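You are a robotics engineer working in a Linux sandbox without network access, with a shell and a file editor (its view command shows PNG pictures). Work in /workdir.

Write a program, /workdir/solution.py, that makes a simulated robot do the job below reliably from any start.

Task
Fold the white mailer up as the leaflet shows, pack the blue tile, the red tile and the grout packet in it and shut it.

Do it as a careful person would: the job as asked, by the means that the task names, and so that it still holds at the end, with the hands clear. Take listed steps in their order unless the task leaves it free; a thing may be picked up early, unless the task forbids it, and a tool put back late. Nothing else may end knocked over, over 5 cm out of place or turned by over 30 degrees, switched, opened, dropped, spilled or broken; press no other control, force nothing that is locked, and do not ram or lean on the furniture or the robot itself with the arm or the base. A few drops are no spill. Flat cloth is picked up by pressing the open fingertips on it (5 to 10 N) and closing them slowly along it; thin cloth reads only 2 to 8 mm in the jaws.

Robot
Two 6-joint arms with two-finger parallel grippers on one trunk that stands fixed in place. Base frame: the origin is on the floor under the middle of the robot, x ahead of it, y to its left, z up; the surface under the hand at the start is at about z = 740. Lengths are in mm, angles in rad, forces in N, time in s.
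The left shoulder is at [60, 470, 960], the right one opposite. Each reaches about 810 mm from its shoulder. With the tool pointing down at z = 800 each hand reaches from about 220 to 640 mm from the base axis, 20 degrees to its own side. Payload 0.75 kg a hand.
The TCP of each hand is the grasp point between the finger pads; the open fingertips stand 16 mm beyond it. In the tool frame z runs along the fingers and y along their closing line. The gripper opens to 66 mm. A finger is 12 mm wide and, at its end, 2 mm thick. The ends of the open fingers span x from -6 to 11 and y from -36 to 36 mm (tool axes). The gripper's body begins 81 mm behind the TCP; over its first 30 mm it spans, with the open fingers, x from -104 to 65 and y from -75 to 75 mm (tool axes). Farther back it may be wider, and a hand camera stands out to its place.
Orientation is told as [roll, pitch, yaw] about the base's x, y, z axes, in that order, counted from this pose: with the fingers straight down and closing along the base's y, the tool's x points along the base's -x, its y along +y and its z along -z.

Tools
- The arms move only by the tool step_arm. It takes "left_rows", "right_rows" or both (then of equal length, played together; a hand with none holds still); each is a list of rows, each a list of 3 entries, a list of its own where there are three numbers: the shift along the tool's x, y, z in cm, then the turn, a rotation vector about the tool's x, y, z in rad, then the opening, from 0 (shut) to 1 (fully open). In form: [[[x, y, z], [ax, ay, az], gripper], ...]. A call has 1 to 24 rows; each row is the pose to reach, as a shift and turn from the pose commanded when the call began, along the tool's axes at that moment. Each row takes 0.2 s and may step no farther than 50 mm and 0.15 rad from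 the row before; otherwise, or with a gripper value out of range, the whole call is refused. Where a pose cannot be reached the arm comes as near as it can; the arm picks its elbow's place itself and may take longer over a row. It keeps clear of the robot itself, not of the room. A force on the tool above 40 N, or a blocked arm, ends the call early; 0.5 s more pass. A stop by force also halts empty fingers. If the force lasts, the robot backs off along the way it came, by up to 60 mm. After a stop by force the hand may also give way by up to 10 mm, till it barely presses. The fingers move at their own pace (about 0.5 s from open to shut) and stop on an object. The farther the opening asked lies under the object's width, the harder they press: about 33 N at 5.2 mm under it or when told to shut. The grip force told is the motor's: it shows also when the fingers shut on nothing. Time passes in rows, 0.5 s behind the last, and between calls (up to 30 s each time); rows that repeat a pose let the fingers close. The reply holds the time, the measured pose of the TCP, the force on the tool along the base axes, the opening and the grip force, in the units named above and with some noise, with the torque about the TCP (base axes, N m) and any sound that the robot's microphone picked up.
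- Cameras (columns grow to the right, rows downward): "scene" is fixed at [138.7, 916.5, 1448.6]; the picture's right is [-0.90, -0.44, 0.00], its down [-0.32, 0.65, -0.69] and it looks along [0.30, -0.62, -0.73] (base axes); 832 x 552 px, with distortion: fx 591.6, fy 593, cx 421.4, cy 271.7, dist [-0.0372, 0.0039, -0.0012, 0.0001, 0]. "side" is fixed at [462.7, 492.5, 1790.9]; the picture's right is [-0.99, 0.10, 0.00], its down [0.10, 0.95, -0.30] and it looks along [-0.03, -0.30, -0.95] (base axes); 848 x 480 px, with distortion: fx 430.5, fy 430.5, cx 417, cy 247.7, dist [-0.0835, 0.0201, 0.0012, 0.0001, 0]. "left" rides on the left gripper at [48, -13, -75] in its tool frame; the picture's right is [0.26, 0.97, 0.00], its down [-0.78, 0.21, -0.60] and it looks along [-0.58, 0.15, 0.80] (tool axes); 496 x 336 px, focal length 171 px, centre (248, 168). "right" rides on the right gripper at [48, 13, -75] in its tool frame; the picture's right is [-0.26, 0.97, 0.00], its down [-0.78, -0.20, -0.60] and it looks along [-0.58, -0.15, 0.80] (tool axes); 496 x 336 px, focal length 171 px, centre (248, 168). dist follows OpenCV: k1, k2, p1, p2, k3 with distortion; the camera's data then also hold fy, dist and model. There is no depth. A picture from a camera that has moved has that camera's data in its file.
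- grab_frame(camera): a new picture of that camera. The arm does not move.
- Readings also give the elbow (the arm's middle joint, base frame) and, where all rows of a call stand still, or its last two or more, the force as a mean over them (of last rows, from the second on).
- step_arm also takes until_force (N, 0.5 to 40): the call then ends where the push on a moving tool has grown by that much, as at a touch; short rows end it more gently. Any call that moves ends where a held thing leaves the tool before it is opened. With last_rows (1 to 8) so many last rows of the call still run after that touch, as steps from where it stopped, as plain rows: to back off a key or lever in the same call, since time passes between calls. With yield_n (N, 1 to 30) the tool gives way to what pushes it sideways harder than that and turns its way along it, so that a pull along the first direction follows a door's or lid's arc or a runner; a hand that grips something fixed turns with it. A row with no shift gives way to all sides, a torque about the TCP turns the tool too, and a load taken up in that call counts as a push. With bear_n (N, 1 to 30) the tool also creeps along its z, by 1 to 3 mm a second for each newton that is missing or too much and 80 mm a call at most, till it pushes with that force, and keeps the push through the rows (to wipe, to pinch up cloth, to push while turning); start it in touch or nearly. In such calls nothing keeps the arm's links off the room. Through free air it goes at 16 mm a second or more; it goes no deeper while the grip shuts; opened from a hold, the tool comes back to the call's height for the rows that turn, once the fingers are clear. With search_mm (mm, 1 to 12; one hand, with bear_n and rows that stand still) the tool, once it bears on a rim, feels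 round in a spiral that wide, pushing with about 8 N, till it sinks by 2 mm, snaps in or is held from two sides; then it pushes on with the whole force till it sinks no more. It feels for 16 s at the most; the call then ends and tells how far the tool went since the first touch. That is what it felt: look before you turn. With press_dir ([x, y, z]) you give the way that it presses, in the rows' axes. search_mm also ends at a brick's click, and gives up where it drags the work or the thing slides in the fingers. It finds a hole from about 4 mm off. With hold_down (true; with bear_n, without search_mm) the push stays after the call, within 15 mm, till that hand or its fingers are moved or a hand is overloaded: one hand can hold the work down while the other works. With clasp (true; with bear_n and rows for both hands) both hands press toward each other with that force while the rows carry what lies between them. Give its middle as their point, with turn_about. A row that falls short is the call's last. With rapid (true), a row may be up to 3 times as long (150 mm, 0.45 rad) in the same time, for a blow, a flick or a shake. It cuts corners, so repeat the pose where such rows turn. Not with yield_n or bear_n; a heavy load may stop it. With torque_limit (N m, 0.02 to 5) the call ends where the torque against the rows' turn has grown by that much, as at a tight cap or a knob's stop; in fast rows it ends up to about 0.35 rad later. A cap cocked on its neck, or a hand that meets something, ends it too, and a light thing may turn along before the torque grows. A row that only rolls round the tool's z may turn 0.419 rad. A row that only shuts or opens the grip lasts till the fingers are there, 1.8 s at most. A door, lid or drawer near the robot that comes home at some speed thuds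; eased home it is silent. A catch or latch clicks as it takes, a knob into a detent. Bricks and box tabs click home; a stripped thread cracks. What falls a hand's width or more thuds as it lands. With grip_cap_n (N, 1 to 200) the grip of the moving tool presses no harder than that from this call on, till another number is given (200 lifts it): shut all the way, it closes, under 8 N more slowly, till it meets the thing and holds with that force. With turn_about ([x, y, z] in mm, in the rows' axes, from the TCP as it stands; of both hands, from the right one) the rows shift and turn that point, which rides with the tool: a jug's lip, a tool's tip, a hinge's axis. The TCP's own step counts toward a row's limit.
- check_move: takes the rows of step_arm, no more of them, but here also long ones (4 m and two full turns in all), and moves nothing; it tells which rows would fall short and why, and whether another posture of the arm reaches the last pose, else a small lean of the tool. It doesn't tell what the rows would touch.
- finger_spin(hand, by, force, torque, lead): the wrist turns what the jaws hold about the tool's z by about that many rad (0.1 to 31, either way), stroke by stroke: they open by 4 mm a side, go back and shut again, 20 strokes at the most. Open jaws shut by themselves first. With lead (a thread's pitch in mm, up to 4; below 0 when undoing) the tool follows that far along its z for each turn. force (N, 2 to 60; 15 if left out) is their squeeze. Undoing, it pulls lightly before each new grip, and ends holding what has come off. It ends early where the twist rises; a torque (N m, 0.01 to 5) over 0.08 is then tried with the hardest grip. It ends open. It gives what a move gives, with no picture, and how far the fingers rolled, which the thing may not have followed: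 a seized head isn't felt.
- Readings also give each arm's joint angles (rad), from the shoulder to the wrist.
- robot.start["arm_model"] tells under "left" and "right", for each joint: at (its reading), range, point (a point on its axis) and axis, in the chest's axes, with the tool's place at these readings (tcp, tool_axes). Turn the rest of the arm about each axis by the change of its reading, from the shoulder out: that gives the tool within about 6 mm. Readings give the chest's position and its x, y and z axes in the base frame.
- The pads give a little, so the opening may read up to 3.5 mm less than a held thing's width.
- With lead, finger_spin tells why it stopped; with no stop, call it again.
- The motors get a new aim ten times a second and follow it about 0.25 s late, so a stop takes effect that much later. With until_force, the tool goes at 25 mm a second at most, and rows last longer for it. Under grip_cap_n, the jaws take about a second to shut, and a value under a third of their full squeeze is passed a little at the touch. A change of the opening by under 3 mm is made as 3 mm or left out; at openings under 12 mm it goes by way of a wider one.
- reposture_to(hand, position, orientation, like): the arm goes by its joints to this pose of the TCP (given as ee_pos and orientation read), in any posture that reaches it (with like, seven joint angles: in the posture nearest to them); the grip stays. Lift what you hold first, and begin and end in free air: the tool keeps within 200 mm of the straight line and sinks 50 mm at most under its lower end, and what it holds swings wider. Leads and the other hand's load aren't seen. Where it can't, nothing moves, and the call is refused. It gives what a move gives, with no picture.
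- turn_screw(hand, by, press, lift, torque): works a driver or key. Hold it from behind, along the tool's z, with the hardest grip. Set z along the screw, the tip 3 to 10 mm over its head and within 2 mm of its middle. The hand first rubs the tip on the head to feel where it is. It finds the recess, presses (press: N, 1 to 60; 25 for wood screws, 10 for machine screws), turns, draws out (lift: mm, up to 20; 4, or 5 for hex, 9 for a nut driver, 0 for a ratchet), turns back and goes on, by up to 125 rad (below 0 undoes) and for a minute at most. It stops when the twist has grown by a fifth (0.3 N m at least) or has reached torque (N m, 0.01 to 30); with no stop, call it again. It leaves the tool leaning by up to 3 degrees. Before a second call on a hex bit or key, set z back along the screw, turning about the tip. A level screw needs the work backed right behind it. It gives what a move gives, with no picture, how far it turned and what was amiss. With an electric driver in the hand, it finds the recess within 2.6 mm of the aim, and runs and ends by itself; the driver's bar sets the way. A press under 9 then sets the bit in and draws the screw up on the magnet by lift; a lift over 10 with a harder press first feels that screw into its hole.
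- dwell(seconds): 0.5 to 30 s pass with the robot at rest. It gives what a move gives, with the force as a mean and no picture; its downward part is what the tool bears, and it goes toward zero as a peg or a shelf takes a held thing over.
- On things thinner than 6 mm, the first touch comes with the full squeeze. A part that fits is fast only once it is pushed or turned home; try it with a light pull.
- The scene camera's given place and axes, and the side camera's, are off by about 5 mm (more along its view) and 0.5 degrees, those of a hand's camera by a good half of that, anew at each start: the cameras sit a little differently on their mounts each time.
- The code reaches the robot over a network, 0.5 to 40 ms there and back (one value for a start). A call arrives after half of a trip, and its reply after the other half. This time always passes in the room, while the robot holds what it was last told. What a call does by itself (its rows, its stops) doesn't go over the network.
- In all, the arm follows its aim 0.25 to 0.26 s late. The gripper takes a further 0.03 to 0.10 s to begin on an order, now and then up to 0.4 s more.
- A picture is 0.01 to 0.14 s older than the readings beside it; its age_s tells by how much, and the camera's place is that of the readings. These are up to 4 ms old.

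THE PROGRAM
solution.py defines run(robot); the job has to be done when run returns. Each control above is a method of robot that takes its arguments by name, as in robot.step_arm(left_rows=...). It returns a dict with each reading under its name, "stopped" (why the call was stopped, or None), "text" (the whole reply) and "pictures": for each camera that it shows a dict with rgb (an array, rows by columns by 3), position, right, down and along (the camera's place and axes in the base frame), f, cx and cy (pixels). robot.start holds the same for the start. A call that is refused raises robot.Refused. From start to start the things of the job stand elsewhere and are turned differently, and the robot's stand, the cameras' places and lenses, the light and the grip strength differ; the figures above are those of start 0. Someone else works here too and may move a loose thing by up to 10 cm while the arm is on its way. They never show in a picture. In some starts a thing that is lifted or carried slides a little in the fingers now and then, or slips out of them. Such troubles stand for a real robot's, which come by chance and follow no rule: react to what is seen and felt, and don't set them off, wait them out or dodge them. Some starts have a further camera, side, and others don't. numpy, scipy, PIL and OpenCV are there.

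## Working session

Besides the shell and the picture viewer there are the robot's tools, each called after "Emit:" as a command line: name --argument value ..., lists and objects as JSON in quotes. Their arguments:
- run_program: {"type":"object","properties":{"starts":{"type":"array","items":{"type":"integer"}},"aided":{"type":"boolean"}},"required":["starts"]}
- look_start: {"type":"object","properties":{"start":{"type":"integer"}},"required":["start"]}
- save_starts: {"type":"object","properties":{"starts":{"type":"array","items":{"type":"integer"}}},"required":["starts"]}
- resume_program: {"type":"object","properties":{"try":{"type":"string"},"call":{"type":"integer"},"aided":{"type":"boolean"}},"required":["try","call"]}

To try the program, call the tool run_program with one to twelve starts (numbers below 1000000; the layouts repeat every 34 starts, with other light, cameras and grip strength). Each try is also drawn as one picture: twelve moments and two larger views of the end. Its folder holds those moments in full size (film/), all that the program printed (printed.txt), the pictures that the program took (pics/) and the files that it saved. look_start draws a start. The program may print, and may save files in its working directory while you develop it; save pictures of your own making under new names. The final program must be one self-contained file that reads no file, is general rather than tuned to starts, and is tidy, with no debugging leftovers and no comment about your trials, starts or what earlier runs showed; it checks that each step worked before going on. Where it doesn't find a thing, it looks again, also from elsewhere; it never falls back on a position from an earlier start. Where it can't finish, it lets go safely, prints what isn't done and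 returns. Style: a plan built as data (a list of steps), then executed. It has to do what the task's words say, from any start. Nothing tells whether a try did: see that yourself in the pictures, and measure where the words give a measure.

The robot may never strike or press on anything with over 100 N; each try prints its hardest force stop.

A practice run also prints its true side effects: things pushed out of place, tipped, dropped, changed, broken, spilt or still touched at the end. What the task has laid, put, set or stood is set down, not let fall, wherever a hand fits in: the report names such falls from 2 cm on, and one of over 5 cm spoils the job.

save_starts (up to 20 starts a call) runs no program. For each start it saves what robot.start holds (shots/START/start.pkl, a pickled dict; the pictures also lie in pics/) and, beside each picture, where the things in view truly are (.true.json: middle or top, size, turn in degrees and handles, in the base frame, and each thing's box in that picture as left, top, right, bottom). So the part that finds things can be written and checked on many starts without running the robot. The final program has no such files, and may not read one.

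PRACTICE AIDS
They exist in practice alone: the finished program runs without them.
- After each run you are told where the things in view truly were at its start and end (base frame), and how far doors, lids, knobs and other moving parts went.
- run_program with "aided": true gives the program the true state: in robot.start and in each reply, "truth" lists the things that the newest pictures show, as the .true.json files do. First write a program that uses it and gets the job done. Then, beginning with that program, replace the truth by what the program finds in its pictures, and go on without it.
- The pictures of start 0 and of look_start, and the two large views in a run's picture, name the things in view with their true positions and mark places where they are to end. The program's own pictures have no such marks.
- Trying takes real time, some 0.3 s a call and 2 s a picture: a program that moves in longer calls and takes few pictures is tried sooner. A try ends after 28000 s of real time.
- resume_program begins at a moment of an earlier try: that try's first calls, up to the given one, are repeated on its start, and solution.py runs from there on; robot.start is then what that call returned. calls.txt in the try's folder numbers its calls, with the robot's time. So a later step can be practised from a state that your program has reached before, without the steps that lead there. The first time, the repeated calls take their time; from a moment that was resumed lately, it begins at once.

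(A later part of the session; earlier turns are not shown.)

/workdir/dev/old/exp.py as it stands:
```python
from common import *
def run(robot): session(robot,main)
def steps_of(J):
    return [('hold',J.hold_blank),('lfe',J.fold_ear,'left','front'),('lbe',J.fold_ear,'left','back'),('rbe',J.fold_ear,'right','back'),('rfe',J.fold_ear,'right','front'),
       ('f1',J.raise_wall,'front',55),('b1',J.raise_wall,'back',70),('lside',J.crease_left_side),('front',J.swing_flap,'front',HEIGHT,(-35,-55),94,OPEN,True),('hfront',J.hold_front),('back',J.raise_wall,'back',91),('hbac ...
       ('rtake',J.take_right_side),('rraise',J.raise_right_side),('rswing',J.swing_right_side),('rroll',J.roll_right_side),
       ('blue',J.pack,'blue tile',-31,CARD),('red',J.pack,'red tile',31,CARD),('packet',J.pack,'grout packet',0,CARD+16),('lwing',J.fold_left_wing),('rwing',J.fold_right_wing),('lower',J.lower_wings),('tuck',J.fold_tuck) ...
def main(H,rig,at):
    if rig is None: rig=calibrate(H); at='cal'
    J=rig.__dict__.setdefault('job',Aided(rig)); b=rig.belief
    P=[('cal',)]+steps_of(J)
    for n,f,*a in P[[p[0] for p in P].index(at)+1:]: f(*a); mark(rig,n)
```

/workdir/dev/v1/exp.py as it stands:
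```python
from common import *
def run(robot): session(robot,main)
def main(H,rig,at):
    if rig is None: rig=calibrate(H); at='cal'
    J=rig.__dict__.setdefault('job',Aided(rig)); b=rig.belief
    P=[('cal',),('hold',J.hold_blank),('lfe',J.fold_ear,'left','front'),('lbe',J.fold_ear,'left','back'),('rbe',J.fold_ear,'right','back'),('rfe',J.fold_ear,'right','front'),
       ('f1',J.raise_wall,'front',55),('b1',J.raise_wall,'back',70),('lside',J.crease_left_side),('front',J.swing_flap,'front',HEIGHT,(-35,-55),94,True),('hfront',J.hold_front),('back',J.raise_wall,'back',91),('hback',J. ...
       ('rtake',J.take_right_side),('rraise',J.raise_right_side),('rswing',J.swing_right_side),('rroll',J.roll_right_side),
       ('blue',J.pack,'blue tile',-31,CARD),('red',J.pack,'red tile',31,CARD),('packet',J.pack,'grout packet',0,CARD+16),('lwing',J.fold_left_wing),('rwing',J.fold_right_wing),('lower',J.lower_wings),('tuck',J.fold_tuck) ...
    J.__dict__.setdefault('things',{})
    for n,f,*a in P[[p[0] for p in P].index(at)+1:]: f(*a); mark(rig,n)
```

Emit:
resume_program --try "087_start8023" --call 325 --aided true

```text
start 8023: the program ran to its end; ended at 567 s after 22 calls; force stops 0; side effects: sample box right side is still touched; sample box right inner is still touched; picture: runs/094_start8023/film.png
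truly, at the start (base frame, mm): white mailer middle [386.0, 282.0, 741.0], turned -58.0 degrees; blue tile middle [364.0, -165.0, 757.0], turned -49.0 degrees; white mailer inside top [389.0, 284.0, 742.0], turned -58.0 degrees; red tile middle [429.0, -111.0, 757.0], turned -49.0 degrees; grout packet middle [495.0, -57.0, 758.0], turned -54.0 degrees; sample board middle [429.0, -111.0, 744.0], turned -51.0 degrees; white mailer front wall middle [305.0, 232.0, 741.0], turned to 0.0 degrees (shut 90.0, open 0.0); white mailer right outer wall middle [454.0, 172.0, 741.0], turned to 0.0 degrees (shut 90.0, open 0.0); white mailer right front ear middle [370.0, 130.0, 741.0], turned to -0.0 degrees (shut 90.0, open 0.0); white mailer right wall top middle [473.0, 141.0, 741.0], turned to 0.0 degrees (shut 90.0, open 0.0); white mailer back wall middle [466.0, 332.0, 741.0], turned to -0.0 degrees (shut 90.0, open 0.0); white mailer right back ear middle [528.0, 229.0, 741.0], turned to 0.0 degrees (shut 90.0, open 0.0); white mailer right inner wall middle [492.0, 110.0, 741.0], turned to 0.0 degrees (shut 90.0, open 0.0); white mailer left outer wall middle [317.0, 393.0, 741.0], turned to -0.0 degrees (shut 90.0, open 0.0); white mailer left front ear middle [243.0, 336.0, 741.0], turned to -0.0 degrees (shut 90.0, open 0.0); white mailer left back ear middle [402.0, 434.0, 741.0], turned to 0.0 degrees (shut 90.0, open 0.0)
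truly, at the end (base frame, mm): white mailer middle [369.0, 261.0, 741.0], turned -95.0 degrees; blue tile middle [364.0, -165.0, 757.0], turned -49.0 degrees; white mailer inside top [373.0, 261.0, 742.0], turned -95.0 degrees; red tile middle [429.0, -111.0, 757.0], turned -49.0 degrees; grout packet middle [495.0, -57.0, 758.0], turned -54.0 degrees; white mailer right back ear middle [395.0, 165.0, 774.0], turned to 90.0 degrees (shut 90.0, open 0.0); white mailer right inner wall middle [361.0, 170.0, 777.0], turned to 114.8 degrees (shut 90.0, open 0.0); white mailer right outer wall middle [361.0, 166.0, 775.0], turned to 90.3 degrees (shut 90.0, open 0.0); white mailer right wall top middle [361.0, 168.0, 810.0], turned to 65.2 degrees (shut 90.0, open 0.0); white mailer back wall middle [430.0, 256.0, 775.0], turned to 89.5 degrees (shut 90.0, open 0.0); white mailer right lid wing middle [460.0, 139.0, 855.0], turned to 0.4 degrees (shut 90.0, open 0.0); white mailer front wall middle [309.0, 266.0, 775.0], turned to 90.6 degrees (shut 90.0, open 0.0); white mailer lid middle [469.0, 252.0, 854.0], turned to -40.3 degrees (shut 90.0, open 0.0); white mailer left inner wall middle [377.0, 352.0, 776.0], turned to 91.8 degrees (shut 90.0, open 0.0); white mailer left back ear middle [411.0, 351.0, 774.0], turned to 89.6 degrees (shut 90.0, open 0.0); white mailer left wall top middle [377.0, 354.0, 809.0], turned to 88.3 degrees (shut 90.0, open 0.0)
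truly, parts that move: white mailer front wall turns from 90 (shut) to 0 (open) degrees: 0 at the start, 0 to 90.6 on the way, 90.6 at the end; white mailer right outer wall turns from 90 (shut) to 0 (open) degrees: 0 at the start, 0 to 90.3 on the way, 90.3 at the end; white mailer right front ear turns from 90 (shut) to 0 (open) degrees: -0 at the start, -0 to 89.8 on the way, 89.8 at the end; white mailer right wall top turns from 90 (shut) to 0 (open) degrees: 0 at the start, 0 to 88.8 on the way, 65.2 at the end; white mailer back wall turns from 90 (shut) to 0 (open) degrees: -0 at the start, -0 to 89.5 on the way, 89.5 at the end; white mailer right back ear turns from 90 (shut) to 0 (open) degrees: 0 at the start, 0 to 90 on the way, 90 at the end; white mailer right inner wall turns from 90 (shut) to 0 (open) degrees: 0 at the start, 0 to 120.4 on the way, 114.8 at the end; white mailer left outer wall turns from 90 (shut) to 0 (open) degrees: -0 at the start, -0 to -0 on the way, -0 at the end
start rim 48 in 111 F 90.6 B 89.5 [365.0, 262.0, 741.0] 0 tip [87. 20. 40.] g 20.5 F [-0. -2. -1.] N 1.0 clicks 0
squeezed rim 59 in 120 F 90.6 B 89.5 [369.0, 264.0, 752.0] 6 tip [93. 24. 42.] g 5.4 F [-6.  6.  2.] N 15.4 clicks 0
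waited rim 59 in 120 F 90.6 B 89.5 [369.0, 264.0, 752.0] 6 tip [93. 24. 42.] g 5.4 F [-5.  7.  2.] N 15.7 clicks 0
rocked rim 61 in 118 F 90.6 B 89.5 [370.0, 258.0, 742.0] 1 tip [95. 24. 43.] g 5.8 F [ 7. -8. -5.] N 15.9 clicks 0
seated 8 rim 64 in 116 F 90.6 B 89.5 [369.0, 261.0, 741.0] 0 tip [92. 22. 34.] g 6.5 F [ 1. -0. 11.] N 7.1 clicks 0
seated 14 rim 65 in 115 F 90.6 B 89.5 [369.0, 261.0, 741.0] 0 tip [93. 20. 27.] g 5.8 F [ 3. -4. 21.] N 13.5 clicks 0
```

```bash
cd /workdir
cat dev/parts/e_sides.py
```

```text
# ------------------------------------------------------------ rolled sides

INNER_HINGE, INNER_EDGE = 168.7, 235.0
FINGER_END = 2.3
# A hold on a side: which finger is below, its spot on the blank, the hand's yaw and tilt, and how far the wall goes.
Hold = namedtuple("Hold", "spin u v yaw tilt most")
LEFT_HOLDS = [Hold(spin, 205, 0, yaw, 50, most) for most, yaw, spin in product((128, 121, 114), (0, -15, -25), (-1, 1))]
RIGHT_HOLDS = [Hold(1, 194, -33, yaw, tilt, 90) for yaw in (16, 12, 20, 24, 8, 28, 4) for tilt in (50, 56, 62)]


def curled(side, outer, top):
    """The angles of one side's three creases, from its outer wall's and the two upper ones' together."""
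    return {side + " outer": outer, side + " rim": top / 2, side + " inner": top / 2}


def side_angles(job, side):
    return job.angle(side + " outer"), job.angle(side + " rim") + job.angle(side + " inner")


def side_panels(side):
    return [name for name in NAMES if side in name and "wing" not in name] + ["floor"]


def on_side(job, side, way, outer, top, opening=0.0, tilt=None):
    """The pose and opening with the lower fingertip on the outer face of a side's inner wall."""
    (spin, u, v, yaw, *_), s = way, SIDES[side]
    tilt = 90 - outer - top if tilt is None else tilt
    lie = turn(-s * (90 - tilt) * DEG * V)
    beneath = CARD / 2 + FINGER_END * max(np.sin((outer + top + tilt - 180) * DEG), 0)
    tip = place(job.local(side + " inner", curled(side, outer, top)), [s * u, v, -beneath])
    return job.at(tip, lie @ (compass(yaw) * [-s, 1, 1]), spin * lie[:, 2], pad(max(opening, CARD), -spin)), opening


def under_side(job, side, way, u, w, opening):
    """The pose with the lower fingertip at a place beside or under a side's edge."""
    tool, spot = on_side(job, side, way, 0, 90 - way.tilt)[0], place(job.belief.base(), [SIDES[side] * u, way[2], w])
    return pose(None, spot - place(tool, pad(opening, -way[0]))) @ tool


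def reach_side(job, side, options, keys, opening, w):
    return job.approach(side, options, lambda way: [
        (under_side(job, side, way, *spot, opening), {}) for spot in ((255, w + 22), (240, w))] + [
        (on_side(job, side, way, *key)[0], curled(side, *key[:2])) for key in keys(way)],
        opening, side_panels(side), enough=8 if side == "left" else 20)


def grip_side(job, side, way, outer, opening):
    """With a finger under a side's edge, lifts it a little and grips its inner wall by the faces."""
    rig, top = job.rig, 90 - way.tilt - outer
    rig.move(side, [on_side(job, side, way, outer, top, opening)], speed=8)
    note(job, "under", side, side)
    rig.move(side, [on_side(job, side, way, outer, top, narrower) for narrower in steps(opening, 14, 10)]
             + [(on_side(job, side, way, outer, top)[0], 14)])
    rig.grip(side, 0)
    note(job, "grip", side)
    job.expect(curled(side, outer, top))


def left_swing(way):
    """The outer wall's and the upper creases' angles as the left side is swung over and let back."""
    return [(12, 28), (28, 12), (way.most, 20), (sprung_back(way.most) - 4, 8)]


def crease_left_side(job):
    """Swings the left side over once, so that it rests steeply enough to shove the ears in."""
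    rig = job.rig
    tip_flap(job, "left inner", INNER_EDGE - INNER_HINGE, (0, -10, 10), 30)
    way = reach_side(job, "left", LEFT_HOLDS, lambda way: np.linspace(*left_swing(way)[1:3], 6), 40, 3)
    keys = left_swing(way)
    rig.move("left", under_side(job, "left", way, 245, 3.3, 40), speed=8, rest=1)
    rig.settle("left")
    rig.move("left", [under_side(job, "left", way, *spot, 40) for spot in ((230, 3.3), (215, 10))], speed=5)
    grip_side(job, "left", way, keys[0][0], 40)
    rig.move("left", [on_side(job, "left", way, *key) for key in between(keys, 6)])
    rig.grip("left", 24)
    job.back_off("left", 45)
    job.expect(curled("left", *keys[-1]))
    job.look(measure=["left outer", "left inner"])


def left_side_creased(job):
    return bent(job, "left outer", 42) or walls_held(job)


def astride(job, side, way, outer, top, tilt, spare=0.0, clear=0.0):
    """The pose and opening with one fingertip on a side's inner wall and the other behind its outer wall."""
    (spin, v, lean), s = way, SIDES[side]
    edge = place(job.local(side + " inner", curled(side, outer, top)), [s * INNER_EDGE, v, -CARD / 2 - clear])
    lie = max(outer + top, 114 - tilt) * DEG
    tip = edge - 22 * np.array([s * np.cos(lie), 0, np.sin(lie)])
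    thick = FINGER_END * (outer + top < 180 - tilt)
    across = HALF_LENGTH + np.interp(top, [150, 170], [3.5, CARD / 2]) - s * tip[0]
    opening = np.clip(spare + across / np.cos(tilt * DEG) - thick, 0, OPEN)
    pointing = turn(lean * DEG * U) @ slant(tilt, -s * U)
    return job.at(tip, pointing, spin * U, pad(opening + 2 * thick, -s * spin)), opening


def seat_side(job, side, way):
    """Squeezes a side's inner wall against the outer one and works it down; tells whether its tabs clicked."""
    rig, clicks = job.rig, job.rig.clicks

    def rocked(tilt):
        tool = astride(job, side, way, 90, 180, tilt)[0]
        return pose(None, place(rig.tool("left"), TIP) - place(tool, TIP)) @ tool

    squeezed = False
    with suppress(Failure):
        rig.move("left", [astride(job, side, way, 90, *key)[0] for key in ((166, -6), (169, -2), (174, 3), (180, 6))],
                 0, rest=2)
        squeezed = True
    for attempt in range(3):
        if attempt or not squeezed:
            rig.grip("left", 13, grip_cap_n=200)
            rig.move("left", astride(job, side, way, 90, 180, 6)[0], rest=1)
            rig.grip("left", 0)
        note(job, "squeezed", cam="left")
        if rig.arms["left"].width < 3:
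            raise Failure(f"the {side} side is not between the fingers")
        with suppress(Failure):
            rig.move("left", upright := rocked(-5), 0, 4)
            note(job, "rocked", cam="left")
            if rig.clicks < clicks + 2:
                rig.move("left", raised(upright, -7), 0, 3, rest=2, push=-15 * W, grip_cap_n=8)
                note(job, "seated", cam="left")
                rig.move("left", rig.tool("left"), 0)
        if rig.clicks >= clicks + 2:
            return True
    return False


def lock_side(job, side, way, keys):
    """Rolls a side's inner wall down and seats its tabs in the floor; unseated, it would spring half way back."""
    job.expect(curled(side, sprung_back(104), 2 * sprung_back(86)))
    job.rig.move("left", [astride(job, side, way, *key) for key in between(keys, 8)])
    note(job, "rolled", cam="left")
    clicked = seat_side(job, side, way)
    job.rig.grip("left", 30, grip_cap_n=200)
    job.back_off("left", 85)
    job.expect(curled(side, 90, 180) | {f"{side} {end} ear": 90 for end in ENDS}, 1)
    job.expect(UPRIGHT, 3)
    job.look(measure=[side + " inner"] if clicked else 2 * [side + " outer", side + " inner"])
    if sum(side_angles(job, side)) < 255:
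        raise Failure(f"the {side} side does not stay rolled in")
    job.expect(curled(side, 90, 180), 1)
    job.locked.add(side)


def behind_left_wall(job, way, outer):
    """The pose with the open hand's lower finger behind the left outer wall."""
    spin, v, lean = way
    return job.at(place(job.local("left outer", {"left outer": outer}), [-152, v, -CARD]),
                  turn(lean * DEG * U) @ slant(58, U), spin * U, pad(OPEN, -spin))


def roll_left_side(job):
    """The right fingers spread the walls a little, for the left hand to roll the left side in between them."""
    first = np.minimum(side_angles(job, "left"), (90, 163))
    shoves = steps(first[0] - 14, 90, 8) if first[1] > 45 else []
    keys = [(outer, top, np.interp(outer + top, [60, 94, 138, 180, 225, 253], [50, 46, 45, 27, 6, -6]), 0)
            for outer, top in np.maximum(first, [(0, 0), (70, 24), (88, 50), (90, 90), (90, 135), (90, 163)])]
    keys = keys[3:] if len(shoves) else keys

    def lead_in(way):
        """A side that is curled already is first shoved upright by its outer wall."""
        return [behind_left_wall(job, way, outer) for outer in shoves] or [astride(job, "left", way, *keys[0], 20)[0]]

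    job.rig.grip("right", OPEN - 1.7, push={"right": -EAR_PRESS * W})
    options = list(product((1, -1), (0, -15), (0, 12, 24)))
    way = job.approach("left", options, lambda way: [(tool, {}) for tool in lead_in(way)] + [
        (astride(job, "left", way, *key)[0], curled("left", *key[:2])) for key in keys],
        OPEN if len(shoves) else astride(job, "left", options[0], *keys[0])[1], side_panels("left"))
    job.rig.move("left", lead_in(way)[1:] + [astride(job, "left", way, *keys[0])], speed=10)
    lock_side(job, "left", way, keys)


def leave_ears(job):
    rig = job.rig
    for push in (8, 4, 0):
        rig.move("right", rig.aimed("right"), push=-push * W)
    rig.move("right", raised(rig.aimed("right"), 8), speed=2)
    job.back_off("right", 10, 20)
    job.back_off("right", 60, 25)
    job.expect(dict.fromkeys(RIGHT_EARS, 75))
    job.expect(UPRIGHT, 3)
    job.look(measure=RIGHT_EARS)


def on_left_wall(job, way, w=20.0, tipped=0.0):
    """The pose in which the left hand grips the rolled left side from above, with the box tipped up on that side."""
    spin, lean = way
    tip = turn(-tipped * DEG * V)
    return job.at(tip @ [2.5, 0, w] - HALF_LENGTH * U, tip @ slant(lean, V), spin * tip @ U)


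def grip_left_wall(job):
    way = job.approach("left", product((-1, 1), (9, 12, 5, 18, 24)), lambda way: [
        (on_left_wall(job, way, *key), {}) for key in ((90, 0), (20, 0), (20, 12))], 30, side_panels("left"), enough=12)
    job.rig.move("left", on_left_wall(job, way), speed=15, rest=1)
    job.rig.grip("left", 0)
    return partial(on_left_wall, job, way, 20)


def right_swing(way):
    """Outer wall's angle, upper creases' angle, opening and hand's tilt, as a finger swings the right side over."""
    tilt = way.tilt
    return [(10, 20, OPEN, tilt), (50, 8, OPEN, tilt), (74, 12, OPEN, tilt), (88, 42, OPEN, tilt),
            (90, 66, 40, tilt), (90, 148 - tilt, 0, tilt)]


def take_right_side(job):
    """Tips the box by its left wall, for the right hand to get a finger under the right side."""
    rig, tipping = job.rig, grip_left_wall(job)
    job.ways["right"] = way = reach_side(job, "right", RIGHT_HOLDS, right_swing, OPEN, 20)
    rig.move("left", tipping(12), speed=3)
    note(job, "tilted", "left", "right")
    rig.move("right", [under_side(job, "right", way, u, 20, OPEN) for u in (248, 224)], speed=10)
    rig.move("left", tipping(0), speed=3)
    grip_side(job, "right", way, 8, OPEN)
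    rig.grip("left", 30)
    job.back_off("left", 70)
    job.look("left", "right", measure=["right inner"])
    if slope_of(job, "right inner") < 15:
        raise Failure("the right hand has not got the right side")


def raise_right_side(job):
    """Drags the right ears in with the left hand while the right one swings the outer wall up past them."""
    rig, hold = job.rig, job.ways["right"]
    way = job.approach("left", product((-55, -48), (10, 18, 3)), lambda way: [
        (on_ears(job, way, 0, *key)[0], {}) for key in ((30, 0), (0, 0), (0, 16))], 62, side_panels("right"))
    rig.move("left", [on_ears(job, way)], speed=8)
    rig.move("left", [on_ears(job, way)], push=-10 * W)
    rig.move("left", [on_ears(job, way, inward=16)], speed=4, push=-10 * W)
    note(job, "ears", "left", "left")
    keys = [(8, 82 - hold.tilt, 0), (10, 20, OPEN), (50, 8, OPEN), (72, 8, OPEN), (42, 4, OPEN)]
    for pair in zip(keys, keys[1:]):
        rig.move("right", [on_side(job, "right", hold, *key, hold.tilt) for key in between(pair, 8)])
        note(job, str(pair[1]), "right")
    rig.move("left", [on_ears(job, way, 0, 35, 16)], speed=12)
    job.expect(curled("right", *keys[-1][:2]) | dict.fromkeys(RIGHT_EARS, 88))
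    job.look("left", "right", measure=["right outer"])


def swing_right_side(job):
    """Pins the floor with the left hand while the right one swings the right side up and over."""
    rig, (outer, top) = job.rig, side_angles(job, "right")

    def tool(way, w):
        spin, v = way
        return job.at([-48, v, w], -W, spin * V)

    def keys(hold):
        return [(outer, top, OPEN, hold.tilt)] + [(max(a, outer), max(b, top), *rest)
                                                 for a, b, *rest in right_swing(hold)[1:]]

    if "right" not in job.ways:
        job.ways["right"] = job.approach("right", RIGHT_HOLDS, lambda way: [
            (on_side(job, "right", way, *keys(way)[0])[0] @ pose(None, [0, -8, -55]), {})] + [
            (on_side(job, "right", way, *key)[0], {}) for key in keys(way)], OPEN, side_panels("right"))
    way = job.approach("left", product((-1, 1), (-12, -22)), lambda way: [
        (tool(way, w), curled("right", 90, bend)) for w, bend in ((90, 0), (2, 60), (2, 90))], 0, ["floor"])
    rig.move("left", tool(way, 2), speed=20)
    rig.move("left", tool(way, 2), push=-7 * W)
    note(job, "pinned")
    hold = job.ways["right"]
    rig.move("right", [on_side(job, "right", hold, *key) for key in between(keys(hold), 8)])
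    note(job, "over", "right", "left")
    job.back_off("left", 85)
    job.expect(curled("right", *keys(hold)[-1][:2]) | dict.fromkeys(RIGHT_EARS, 90))
    job.look("left", "right", measure=["right outer", "right inner"])
    if min(side_angles(job, "right")) < 65:
        raise Failure("the right side did not swing over")


def roll_right_side(job):
    """The left hand takes the right side over from the right hand, and rolls it in."""
    rig, (outer, top) = job.rig, side_angles(job, "right")
    keys = [(outer, top + 10, -36, 20), (outer, top + 12, 14, 20), (90, 118, 14, 0), (90, 135, 6, 0), (90, 163, -6, 0)]
    way = job.approach("left", product((-1, 1), (18, 10, 26, 32), (12, 6, 0)), lambda way: [
        (astride(job, "right", way, *keys[0], 12)[0] @ pose(None, -20 * W), {})] + [
        (astride(job, "right", way, *key)[0], {}) for key in keys], OPEN, side_panels("right"), 2)
    rig.move("left", [astride(job, "right", way, *keys[0])], speed=8)
    note(job, "taken", "left", "left")
    job.back_off("right", 0, 8)
    job.back_off("right", 190)
    rig.move("left", [astride(job, "right", way, *key) for key in between(keys[:2], 7)])
    note(job, "astride", "left", "left")
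    lock_side(job, "right", way, keys[1:])
    job.work_place, job.tippy = BOX_PLACE, False
```

```bash
cd /workdir; cat dev/seatx.py; echo ------; cat dev/exp.py; echo -----; cat dev/exp_085.py; echo ----; cat dev/stub.py
```

```text
from harness import *
import harness
B=lying_at(370,259,-94*DEG); Ub,Vb=B[:3,0],B[:3,1]
def setup(robot):
    global rig,H
    for c in ('left','right','scene'): robot.start['pictures'].update(robot.grab_frame(camera=c)['pictures'])
    H=harness.H=Proxy(robot); job=Job(H); H.job=job; rig=job.rig; rig.arms['left'].opening=0; rig.arms['right'].opening=0
    return rig
def tell(tag):
    A={}
    for c in ('left','scene'):
        for t in H.grab_frame(camera=c).get('truth',[]): A[t['name'].replace('white mailer','').strip()]=t
    g=lambda n:A.get(n,{}).get('now',np.nan); m=A['']
    print(tag,'rim %.0f in %.0f F %.1f B %.1f'%(g('right wall top'),g('right inner wall'),g('front wall'),g('back wall')),m['centre'],m['tilt'],'tip',place(inverse(B),place(rig.tool('left'),TIP)).round(),'g',rig.arms['left'].width,'F',np.round(H.r['left_wrist_force']),'N',H.r['left_grasp_force'],'clicks',rig.clicks)
def turned(deg,axis,tool=None,at=None):
    tool=rig.tool('left') if tool is None else tool; p=place(tool,TIP) if at is None else at
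    return pose(None,p)@pose(turn(deg*DEG*axis))@pose(None,-p)@tool
------
from seatx import *
from scipy.spatial.transform import Rotation as Ro
CAP,TILT,DOWN=16,11,0
def run(robot):
    rig=setup(robot); rig.arms['left'].opening=20; tell('start'); t1=rig.tool('left')
    d=Ro.from_euler('xyz',[-0.066,-0.208,-0.092]).as_matrix()@Ro.from_euler('xyz',robot.start['left_orientation']).as_matrix().T
    t0=raised(pose(d@t1[:3,:3],t1[:3,3]+np.subtract([389.6,164.0,798.2],robot.start['left_ee_pos'])),-DOWN)
    rig.move('left',turned(TILT,Vb,t0),0,rest=2,grip_cap_n=CAP); tell('squeezed')
    rig.grip('left',0); tell('waited')
    up=turned(-TILT,Vb); rig.move('left',up,0,4); tell('rocked')
    for cap,push in ((8,15),(14,25)):
        if rig.clicks>1: break
        rig.move("left", raised(rig.tool('left'), -5), 0, 3, rest=2, push=-push * W, grip_cap_n=cap); tell('seated %d'%cap)
-----
from harness import *
# faults: note tags or move names, in order; '+name' only waits for that move. drops: rows with a load before it is let fall
F={7010:['fold_tuck'],7004:['tuck (118, 45)'],7012:['folded'],7029:['+tuck_in','down'],7031:['+fold_tuck','taken'],7032:['fold_left_wing']}
def run(robot):
    n=int(os.getcwd().rsplit('start')[-1])
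    session(robot,fails=7,faults=F.get(n,[]))
----
import sys, traceback
sys.path.insert(0, '/workdir/dev')
def run(robot):
    import exp
    exp.run(robot)
```

```bash
cd /workdir; ls runs | tail -12; ls runs/087_start8023 | head; sed -n '318,330p' runs/087_start8023/calls.txt | cut -c1-600; cat dev/harness.py
```

```text
087_start8019
087_start8020
087_start8021
087_start8022
087_start8023
088_start8023
089_start8023
090_start8023
091_start8023
092_start8023
093_start8023
094_start8023
calls.txt
film
film.png
pics
printed.txt
solution.py
318 545.3 s step_arm
319 547.2 s step_arm
320 547.2 s grab_frame
321 548.6 s step_arm
322 549.3 s step_arm
323 552.4 s step_arm
324 555.8 s step_arm
325 558.5 s step_arm
326 560.2 s step_arm
327 561.7 s step_arm
328 563.2 s step_arm
329 564.0 s step_arm
330 566.0 s step_arm
"""practice wrapper: logging, marks for resuming; the program itself (full.py) never sees the truth"""
import os; os.environ.setdefault('OMP_NUM_THREADS','1')
import pickle,glob,copy,traceback,time,sys,json
import full
from full import *
np.set_printoptions(precision=1,suppress=True,linewidth=200,legacy='1.25')
LONG={'front wall':'front','back wall':'back','lid':'lid','tuck flap':'tuck'}
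for s in SIDES: LONG.update({f'{s} outer wall':f'{s} outer',f'{s} wall top':f'{s} rim',f'{s} inner wall':f'{s} inner',f'{s} lid wing':f'{s} wing',f'{s} front ear':f'{s} front ear',f'{s} back ear':f'{s} back ear'})
def short(n): return ''.join(w[0] for w in n.split()) if ' ' in n else n[:1].upper()
def fmt(a,lo=1.5): return ' '.join(f'{short(k)}={a[k]:.0f}' for k in CREASES if k in a and abs(a[k])>lo)
class Proxy:
    def __init__(s,robot):
        s.rb=robot; s.start=robot.start; s.Refused=robot.Refused; s.n=0; s.th={}; s.when={}; s.told={}; s.f=open('log.txt','w'); s.log=[]; s.marks={}; s.r=robot.start; s.moved=0; s.take(s.r); s.t0=time.time()
    def take(s,r):
        for t in r.get('truth') or []: s.th[t['name']]=t; s.when[t['name']]=s.n
    def p(s,*a): print(*a,file=s.f,flush=True)
    def __getattr__(s,name):
        if name.startswith('_'): raise AttributeError(name)
        def call(**k):
            drop=name=='step_arm' and s.dropping(k)
            r=getattr(s.rb,name)(**k); s.n+=1; s.take(r)
            if drop:
                h=drop; z=[0,0,0]; g=min((r[h+'_gripper_width']+9)/66,1); r=dict(s.rb.step_arm(**{h+'_rows':[[z,z,g]]*3+[[z,z,0]]})); s.n+=1; s.take(r)
                r['stopped']=f'stopped in row {len(k[h+"_rows"])} ({h} hand): the held thing left the tool (injected)'; s.p(s.n,'!dropped at',np.round(r[h+'_ee_pos']))
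            if name!='grab_frame': s.r=r; s.moved=s.n
            for l in r['text'].split('\n'):
                if l and not l.startswith(('left_','right_','chest','time_s','taken','left joints','right joints','stops so')): s.p('  >',s.n,l[:150])
            return r
        return call
    def dropping(s,k):
        """CFG['drops']: after so many rows with a load, one after another, the load is let fall"""
        D=CFG.get('drops'); job=s.__dict__.get('job')
        for h in SIDES if D and job else ():
            if h+'_rows' in k and job.rig.arms[h].load is not None and 'until_force' not in k:
                if D[0]<=len(k[h+'_rows']): k[h+'_rows']=k[h+'_rows'][:D.pop(0)]; return h
                D[0]-=len(k[h+'_rows'])
    def angles(s): return {LONG[n[13:]]:t['now'] for n,t in s.th.items() if n[13:] in LONG and s.when.get(n,-1)>=s.moved}
H=None
def say(*a): H.p(H.n,*a)
def truth():
    """what has truly changed since it was last told"""
    m=H.th.get('white mailer')
    if m is None: return ''
    now={**{short(k):v for k,v in H.angles().items()},'x':m['centre'][0],'y':m['centre'][1],'yaw':m['yaw'],'tilt':m['tilt']}
    new={k:v for k,v in now.items() if abs(v-H.told.get(k,0))>1.6}; H.told.update(new)
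    return '| '+' '.join(f'{k}={v:.0f}' for k,v in new.items())
def wrong(job):
    A=H.angles(); a=job.belief.angles(); m=H.th.get('white mailer'); out=[]
    for k,v in A.items():
        if 'rim' in k: continue
        e=a[k]
        if 'inner' in k: r=k.replace('inner','rim'); e+=a[r]; v+=A.get(r,v)
        if abs(e-v)>4: out.append(f'{short(k)}~{e:.0f}/{v:.0f}')
    if m and np.linalg.norm(d:=job.belief.mean[:2]-m['centre'][:2]-H.__dict__.get('off',0))>4: out.append('d~%.0f,%.0f'%tuple(d)); H.off=H.__dict__.get('off',0)+d
    return ' '.join(out)
def note(job,tag,hand='left',cam=None,point=TIP,thing=None):
    rig=job.rig
    if tag in CFG.get('faults',[]) and CFG['faults'][0]==tag: CFG['faults'].pop(0); raise Failure('injected at '+tag)
    if thing:
        name,f=thing; t=H.th.get(name); yaw=np.arctan2(f[1,0],f[0,0])/DEG
        return say(tag,name[:4],'%.0f %.0f %.0f %.0f'%(*f[:3,3],yaw),'| err %.0f %.0f %.0f yaw %.0f tilt %.0f'%(*(f[:3,3]-[*t['centre'][:2],t['foot_top_z'][0]]),(yaw-t['yaw']+90)%180-90,t['tilt']) if t else '')
    if tag.startswith(('blank','calib','route','!')): return say(tag,truth())
    if cam and CFG.get('pics',1): rig.view(cam); H.log[-1]['tag']=tag[:12]
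    B=rig.belief.base()
    say(tag,hand[0].upper(),place(inverse(B),place(rig.tool(hand),point)).round().astype(int),'miss',rig.miss(hand,point)@B[:3,:3],'g',rig.arms[hand].width,'F',(np.array(H.r[hand+'_wrist_force'])@B[:3,:3]).round().astype(int),truth())
def chosen(best):
    if best[0]<3 or CFG.get('choices'): say('chose %.0f'%best[0],best[1])
def weighed(job,hand,option,ease,rows,opening,poses,clouds):
    rig=job.rig
    if not os.environ.get('W'): return
    if rows is None:
        q=np.array([0,0,1.5,0,1.5,0]); Q=np.array([q:=rig.arms[hand].joints_for(t,job.belief.errors(hand),q) for t in poses]); return print(option,'no posture',Q[:,2].min().round(2),Q[:,3],Q[:,4],Q[:,5])
    g=np.array([rig.gap(hand,q,opening,c) for q,c in zip(rows,clouds)]); k=g.argmin(); P=clouds[k]
    if g.min()>float(os.environ['W']):
        p=P[np.argmin([rig.gap(hand,rows[k],opening,p[None]) for p in P])]; T=rig.arms[hand].true_pose(rows[k],job.belief.errors(hand))
        print(option,round(ease),g.round().astype(int),'free' if rig.gap(hand,rows[k],opening,P[:0])<=g.min() else (*place(inverse(job.belief.base()),p).astype(int).tolist(),place(inverse(T),p).astype(int).tolist()),'q5',rows[:,4])
full.note,full.chosen,full.weighed=note,chosen,weighed
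CFG={}
_view,_observe,_call=Rig.view,Belief.observe,full.call
def view(rig,name,**k):
    v=_view(rig,name,**k)
    H.log.append(dict(n=H.n,tag=sys._getframe(1+(sys._getframe(1).f_code.co_name=='view')).f_code.co_name,cam=name,pic={a:b for a,b in v.picture.items() if a!='rgb'},q=v.q,hidden=np.packbits(v.hidden),C=v.camera,cast=v.cast,mean=rig.belief.mean.copy(),cov=np.diag(rig.belief.cov).copy(),angles=H.angles(),th={k:t for k,t in H.th.items() if k[13:] not in LONG})); return v
def observe(b,views,creases):
    ok=_observe(b,views,creases); a=b.angles()
    for e in H.log[-len(views):]: e['after']=b.mean.copy()
    say('look' if ok else 'LOST',''.join(v.name[:1+(v.name=='side')][-1] for v in views),'%d/%d'%(b.matched.sum(),b.seen.sum()),' '.join(f'{short(k)}:{a[k]:.0f}' for k in dict.fromkeys(creases)),wrong(H.job),truth()); return ok
class Stop(Exception): pass
def call(job,f,*a):
    r=_call(job,f,*a); fr=sys._getframe(1).f_locals
    if 'step' in fr and f is not fr['step'].test[0]:
        i=[s.purpose for s in FULL_PLAN].index(fr['step'].purpose); j=FULL_PLAN[i].moves.index((f,*a)); name=' '.join([f.__name__,*map(str,a)])
        rb=job.rig.robot; job.rig.robot=None; H.marks[H.n]=(name,(i,j),H.r['time_s'],pickle.dumps(job),dict(H.th)); job.rig.robot=rb
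        say('MARK',name,'t=%.0f real %.0f'%(H.r['time_s'],time.time()-H.t0))
        if name.startswith(CFG.get('stop','?')): raise Stop()
        if CFG.get('faults') and CFG['faults'][0].lstrip('+')==name and not CFG['faults'].pop(0).startswith('+'): raise Failure('injected after '+name)
    return r
def printed(*a):
    print(*a); e=sys.exc_info()[1]
    say('PRINT',*a,'@'+' < '.join(f'{f.name}:{f.lineno}' for f in traceback.extract_tb(e.__traceback__)[:2:-1]) if e else '',truth())
    H.fails=H.__dict__.get('fails',0)+1
    if H.fails>CFG.get('fails',99): raise Stop()
Rig.view,Belief.observe,full.call,full.print=view,observe,call,printed
FULL_PLAN=list(PLAN)
def resumed(robot):
    best=None
    for f in sorted(glob.glob('/workdir/runs/*_'+os.getcwd().rsplit('_',1)[1]+'/marks2.pkl')):
        for n,(name,ij,t,blob,th) in pickle.load(open(f,'rb')).items():
            if abs(t-robot.start['time_s'])<12:
                job=pickle.loads(blob)
                d=sum(np.linalg.norm(a.forward(a.q)[:3,3]-robot.start[h+'_ee_pos']) for h,a in job.rig.arms.items())+abs(t-robot.start['time_s'])*.3
                if best is None or d<=best[0]: best=(d,name,ij,n,job,th,f)
    d,name,ij,H.n,job,th,f=best; H.th={**th,**H.th}; job.rig.robot=H; say('resumed',f[14:-11],name,round(d,1))
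    for a in job.rig.arms.values(): a.read(robot.start); a.__dict__.setdefault('pressing',a.name in job.ways)
    job.rig.__dict__.setdefault('casts',dict.fromkeys(job.cameras,CREAM))
    job.last_seen={n:(s if np.ndim(s:=job.__dict__.get('last_seen',{}).get(n,[450,0]))==2 else lying_at(*s,0)) for n in GOODS}
    upgrade(job)
    for k in('tippy','cramped'): job.__dict__.setdefault(k,False)
    return job,ij
def upgrade(job):
    if 'stowed' not in job.__dict__: job.stowed={n:inverse(job.belief.base())@job.things.pop(n) for n in GOODS if n in job.things and lies_in_box(job,n)}
    job.rig.__dict__.setdefault('casts',dict.fromkeys(job.cameras,CREAM))
    job.last_seen={n:(s if np.ndim(s:=job.__dict__.get('last_seen',{}).get(n,[450,0]))==2 else lying_at(*s,0)) for n in GOODS}
    return job
def session(robot,main=None,**cfg):
    global H
    H=Proxy(robot); CFG.update(cfg)
    try:
        if robot.start['time_s']>.5:
            job,(i,j)=resumed(robot); rest=FULL_PLAN[i].moves[j+1:]; asked=[]
            def test(job): asked.append(1); return len(asked)>1 and _call(job,*FULL_PLAN[i].test)
            first=[Step(FULL_PLAN[i].purpose,(test,),rest)]+FULL_PLAN[i+1:]; through=full.work_through
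            def once(job):
                full.PLAN=first; full.work_through=through
                try: s=through(job); return FULL_PLAN[i] if s is first[0] else s
                finally: full.PLAN=FULL_PLAN
            full.work_through=once
        else: job=Job(H)
        H.job=job
        if main: main(job)
        else:
            def made(robot): full.Job=Job; return job
            full.Job=made; full.run(H)
        say('END',fmt(job.belief.angles()),truth())
    except Stop: say('STOP')
    except Exception as e: H.p('  File "',' < '.join(f'{f.name}:{f.lineno}' for f in traceback.extract_tb(e.__traceback__)[:0:-1]),repr(e))
    finally: pickle.dump(H.log,open('log.pkl','wb')); pickle.dump(H.marks,open('marks2.pkl','wb'))
# ---- offline helpers
def rundir(run):
    r,_,s=str(run).partition(':'); return sorted(glob.glob(f'/workdir/runs/{"*" if r in "-" else "%03d"%int(r)}_start{s or "*"}'))[-1]
def load(run):
    d=rundir(run); L=pickle.load(open(d+'/log.pkl','rb')); F=sorted(glob.glob(d+'/pics/*.png'),key=lambda f:int(os.path.basename(f).split('_')[0]))[-len(L):]
    for e,f in zip(L,F): assert e['cam'] in f; e['file']=f
    return L
def marks(run): return pickle.load(open(rundir(run)+'/marks2.pkl','rb'))
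def job_at(run,n): M=marks(run); return upgrade(pickle.loads(M[max([k for k in M if k<=n] or [min(M)])][3]))
def viewof(e):
    p=dict(e['pic'],rgb=cv2.imread(e['file'])[:,:,::-1].copy()); s=p['rgb'].shape[:2]; v=View(e['cam'],p,e['q']); v.hidden=np.unpackbits(e['hidden'])[:s[0]*s[1]].reshape(s)>0; v.camera=e['C']; v.cast=e.get('cast',CREAM); return v
def overlay(e,mean=None,sc=1.):
    v=viewof(e); im=cv2.resize(v.picture['rgb'][:,:,::-1],None,fx=sc,fy=sc,interpolation=cv2.INTER_CUBIC)
    i,X,px,n,kind,w=visible_marks(v,e['C'],Belief(None).panels(e.get('after',e['mean']) if mean is None else mean))
    for q,k in zip(px,kind): cv2.circle(im,tuple(int(a) for a in ((q+.5)*sc-.5)*16),16,[(0,0,255),(0,200,0),(0,255,255)][k],-1,cv2.LINE_AA,4)
    return im
def tile(ims,cols,name='sheet'):
    ims=ims+[ims[0]*0]*(-len(ims)%cols); cv2.imwrite(f'/workdir/view/{name}.png',np.vstack([np.hstack(ims[i:i+cols]) for i in range(0,len(ims),cols)]))
def start(n):
    s=pickle.load(open(f'/workdir/shots/{n}/start.pkl','rb')); th={}
    for f in glob.glob(f'/workdir/shots/{n}/pics/*.true.json'):
        for t in json.load(open(f))['things']: th[t['name']]=t
    return s,th
```

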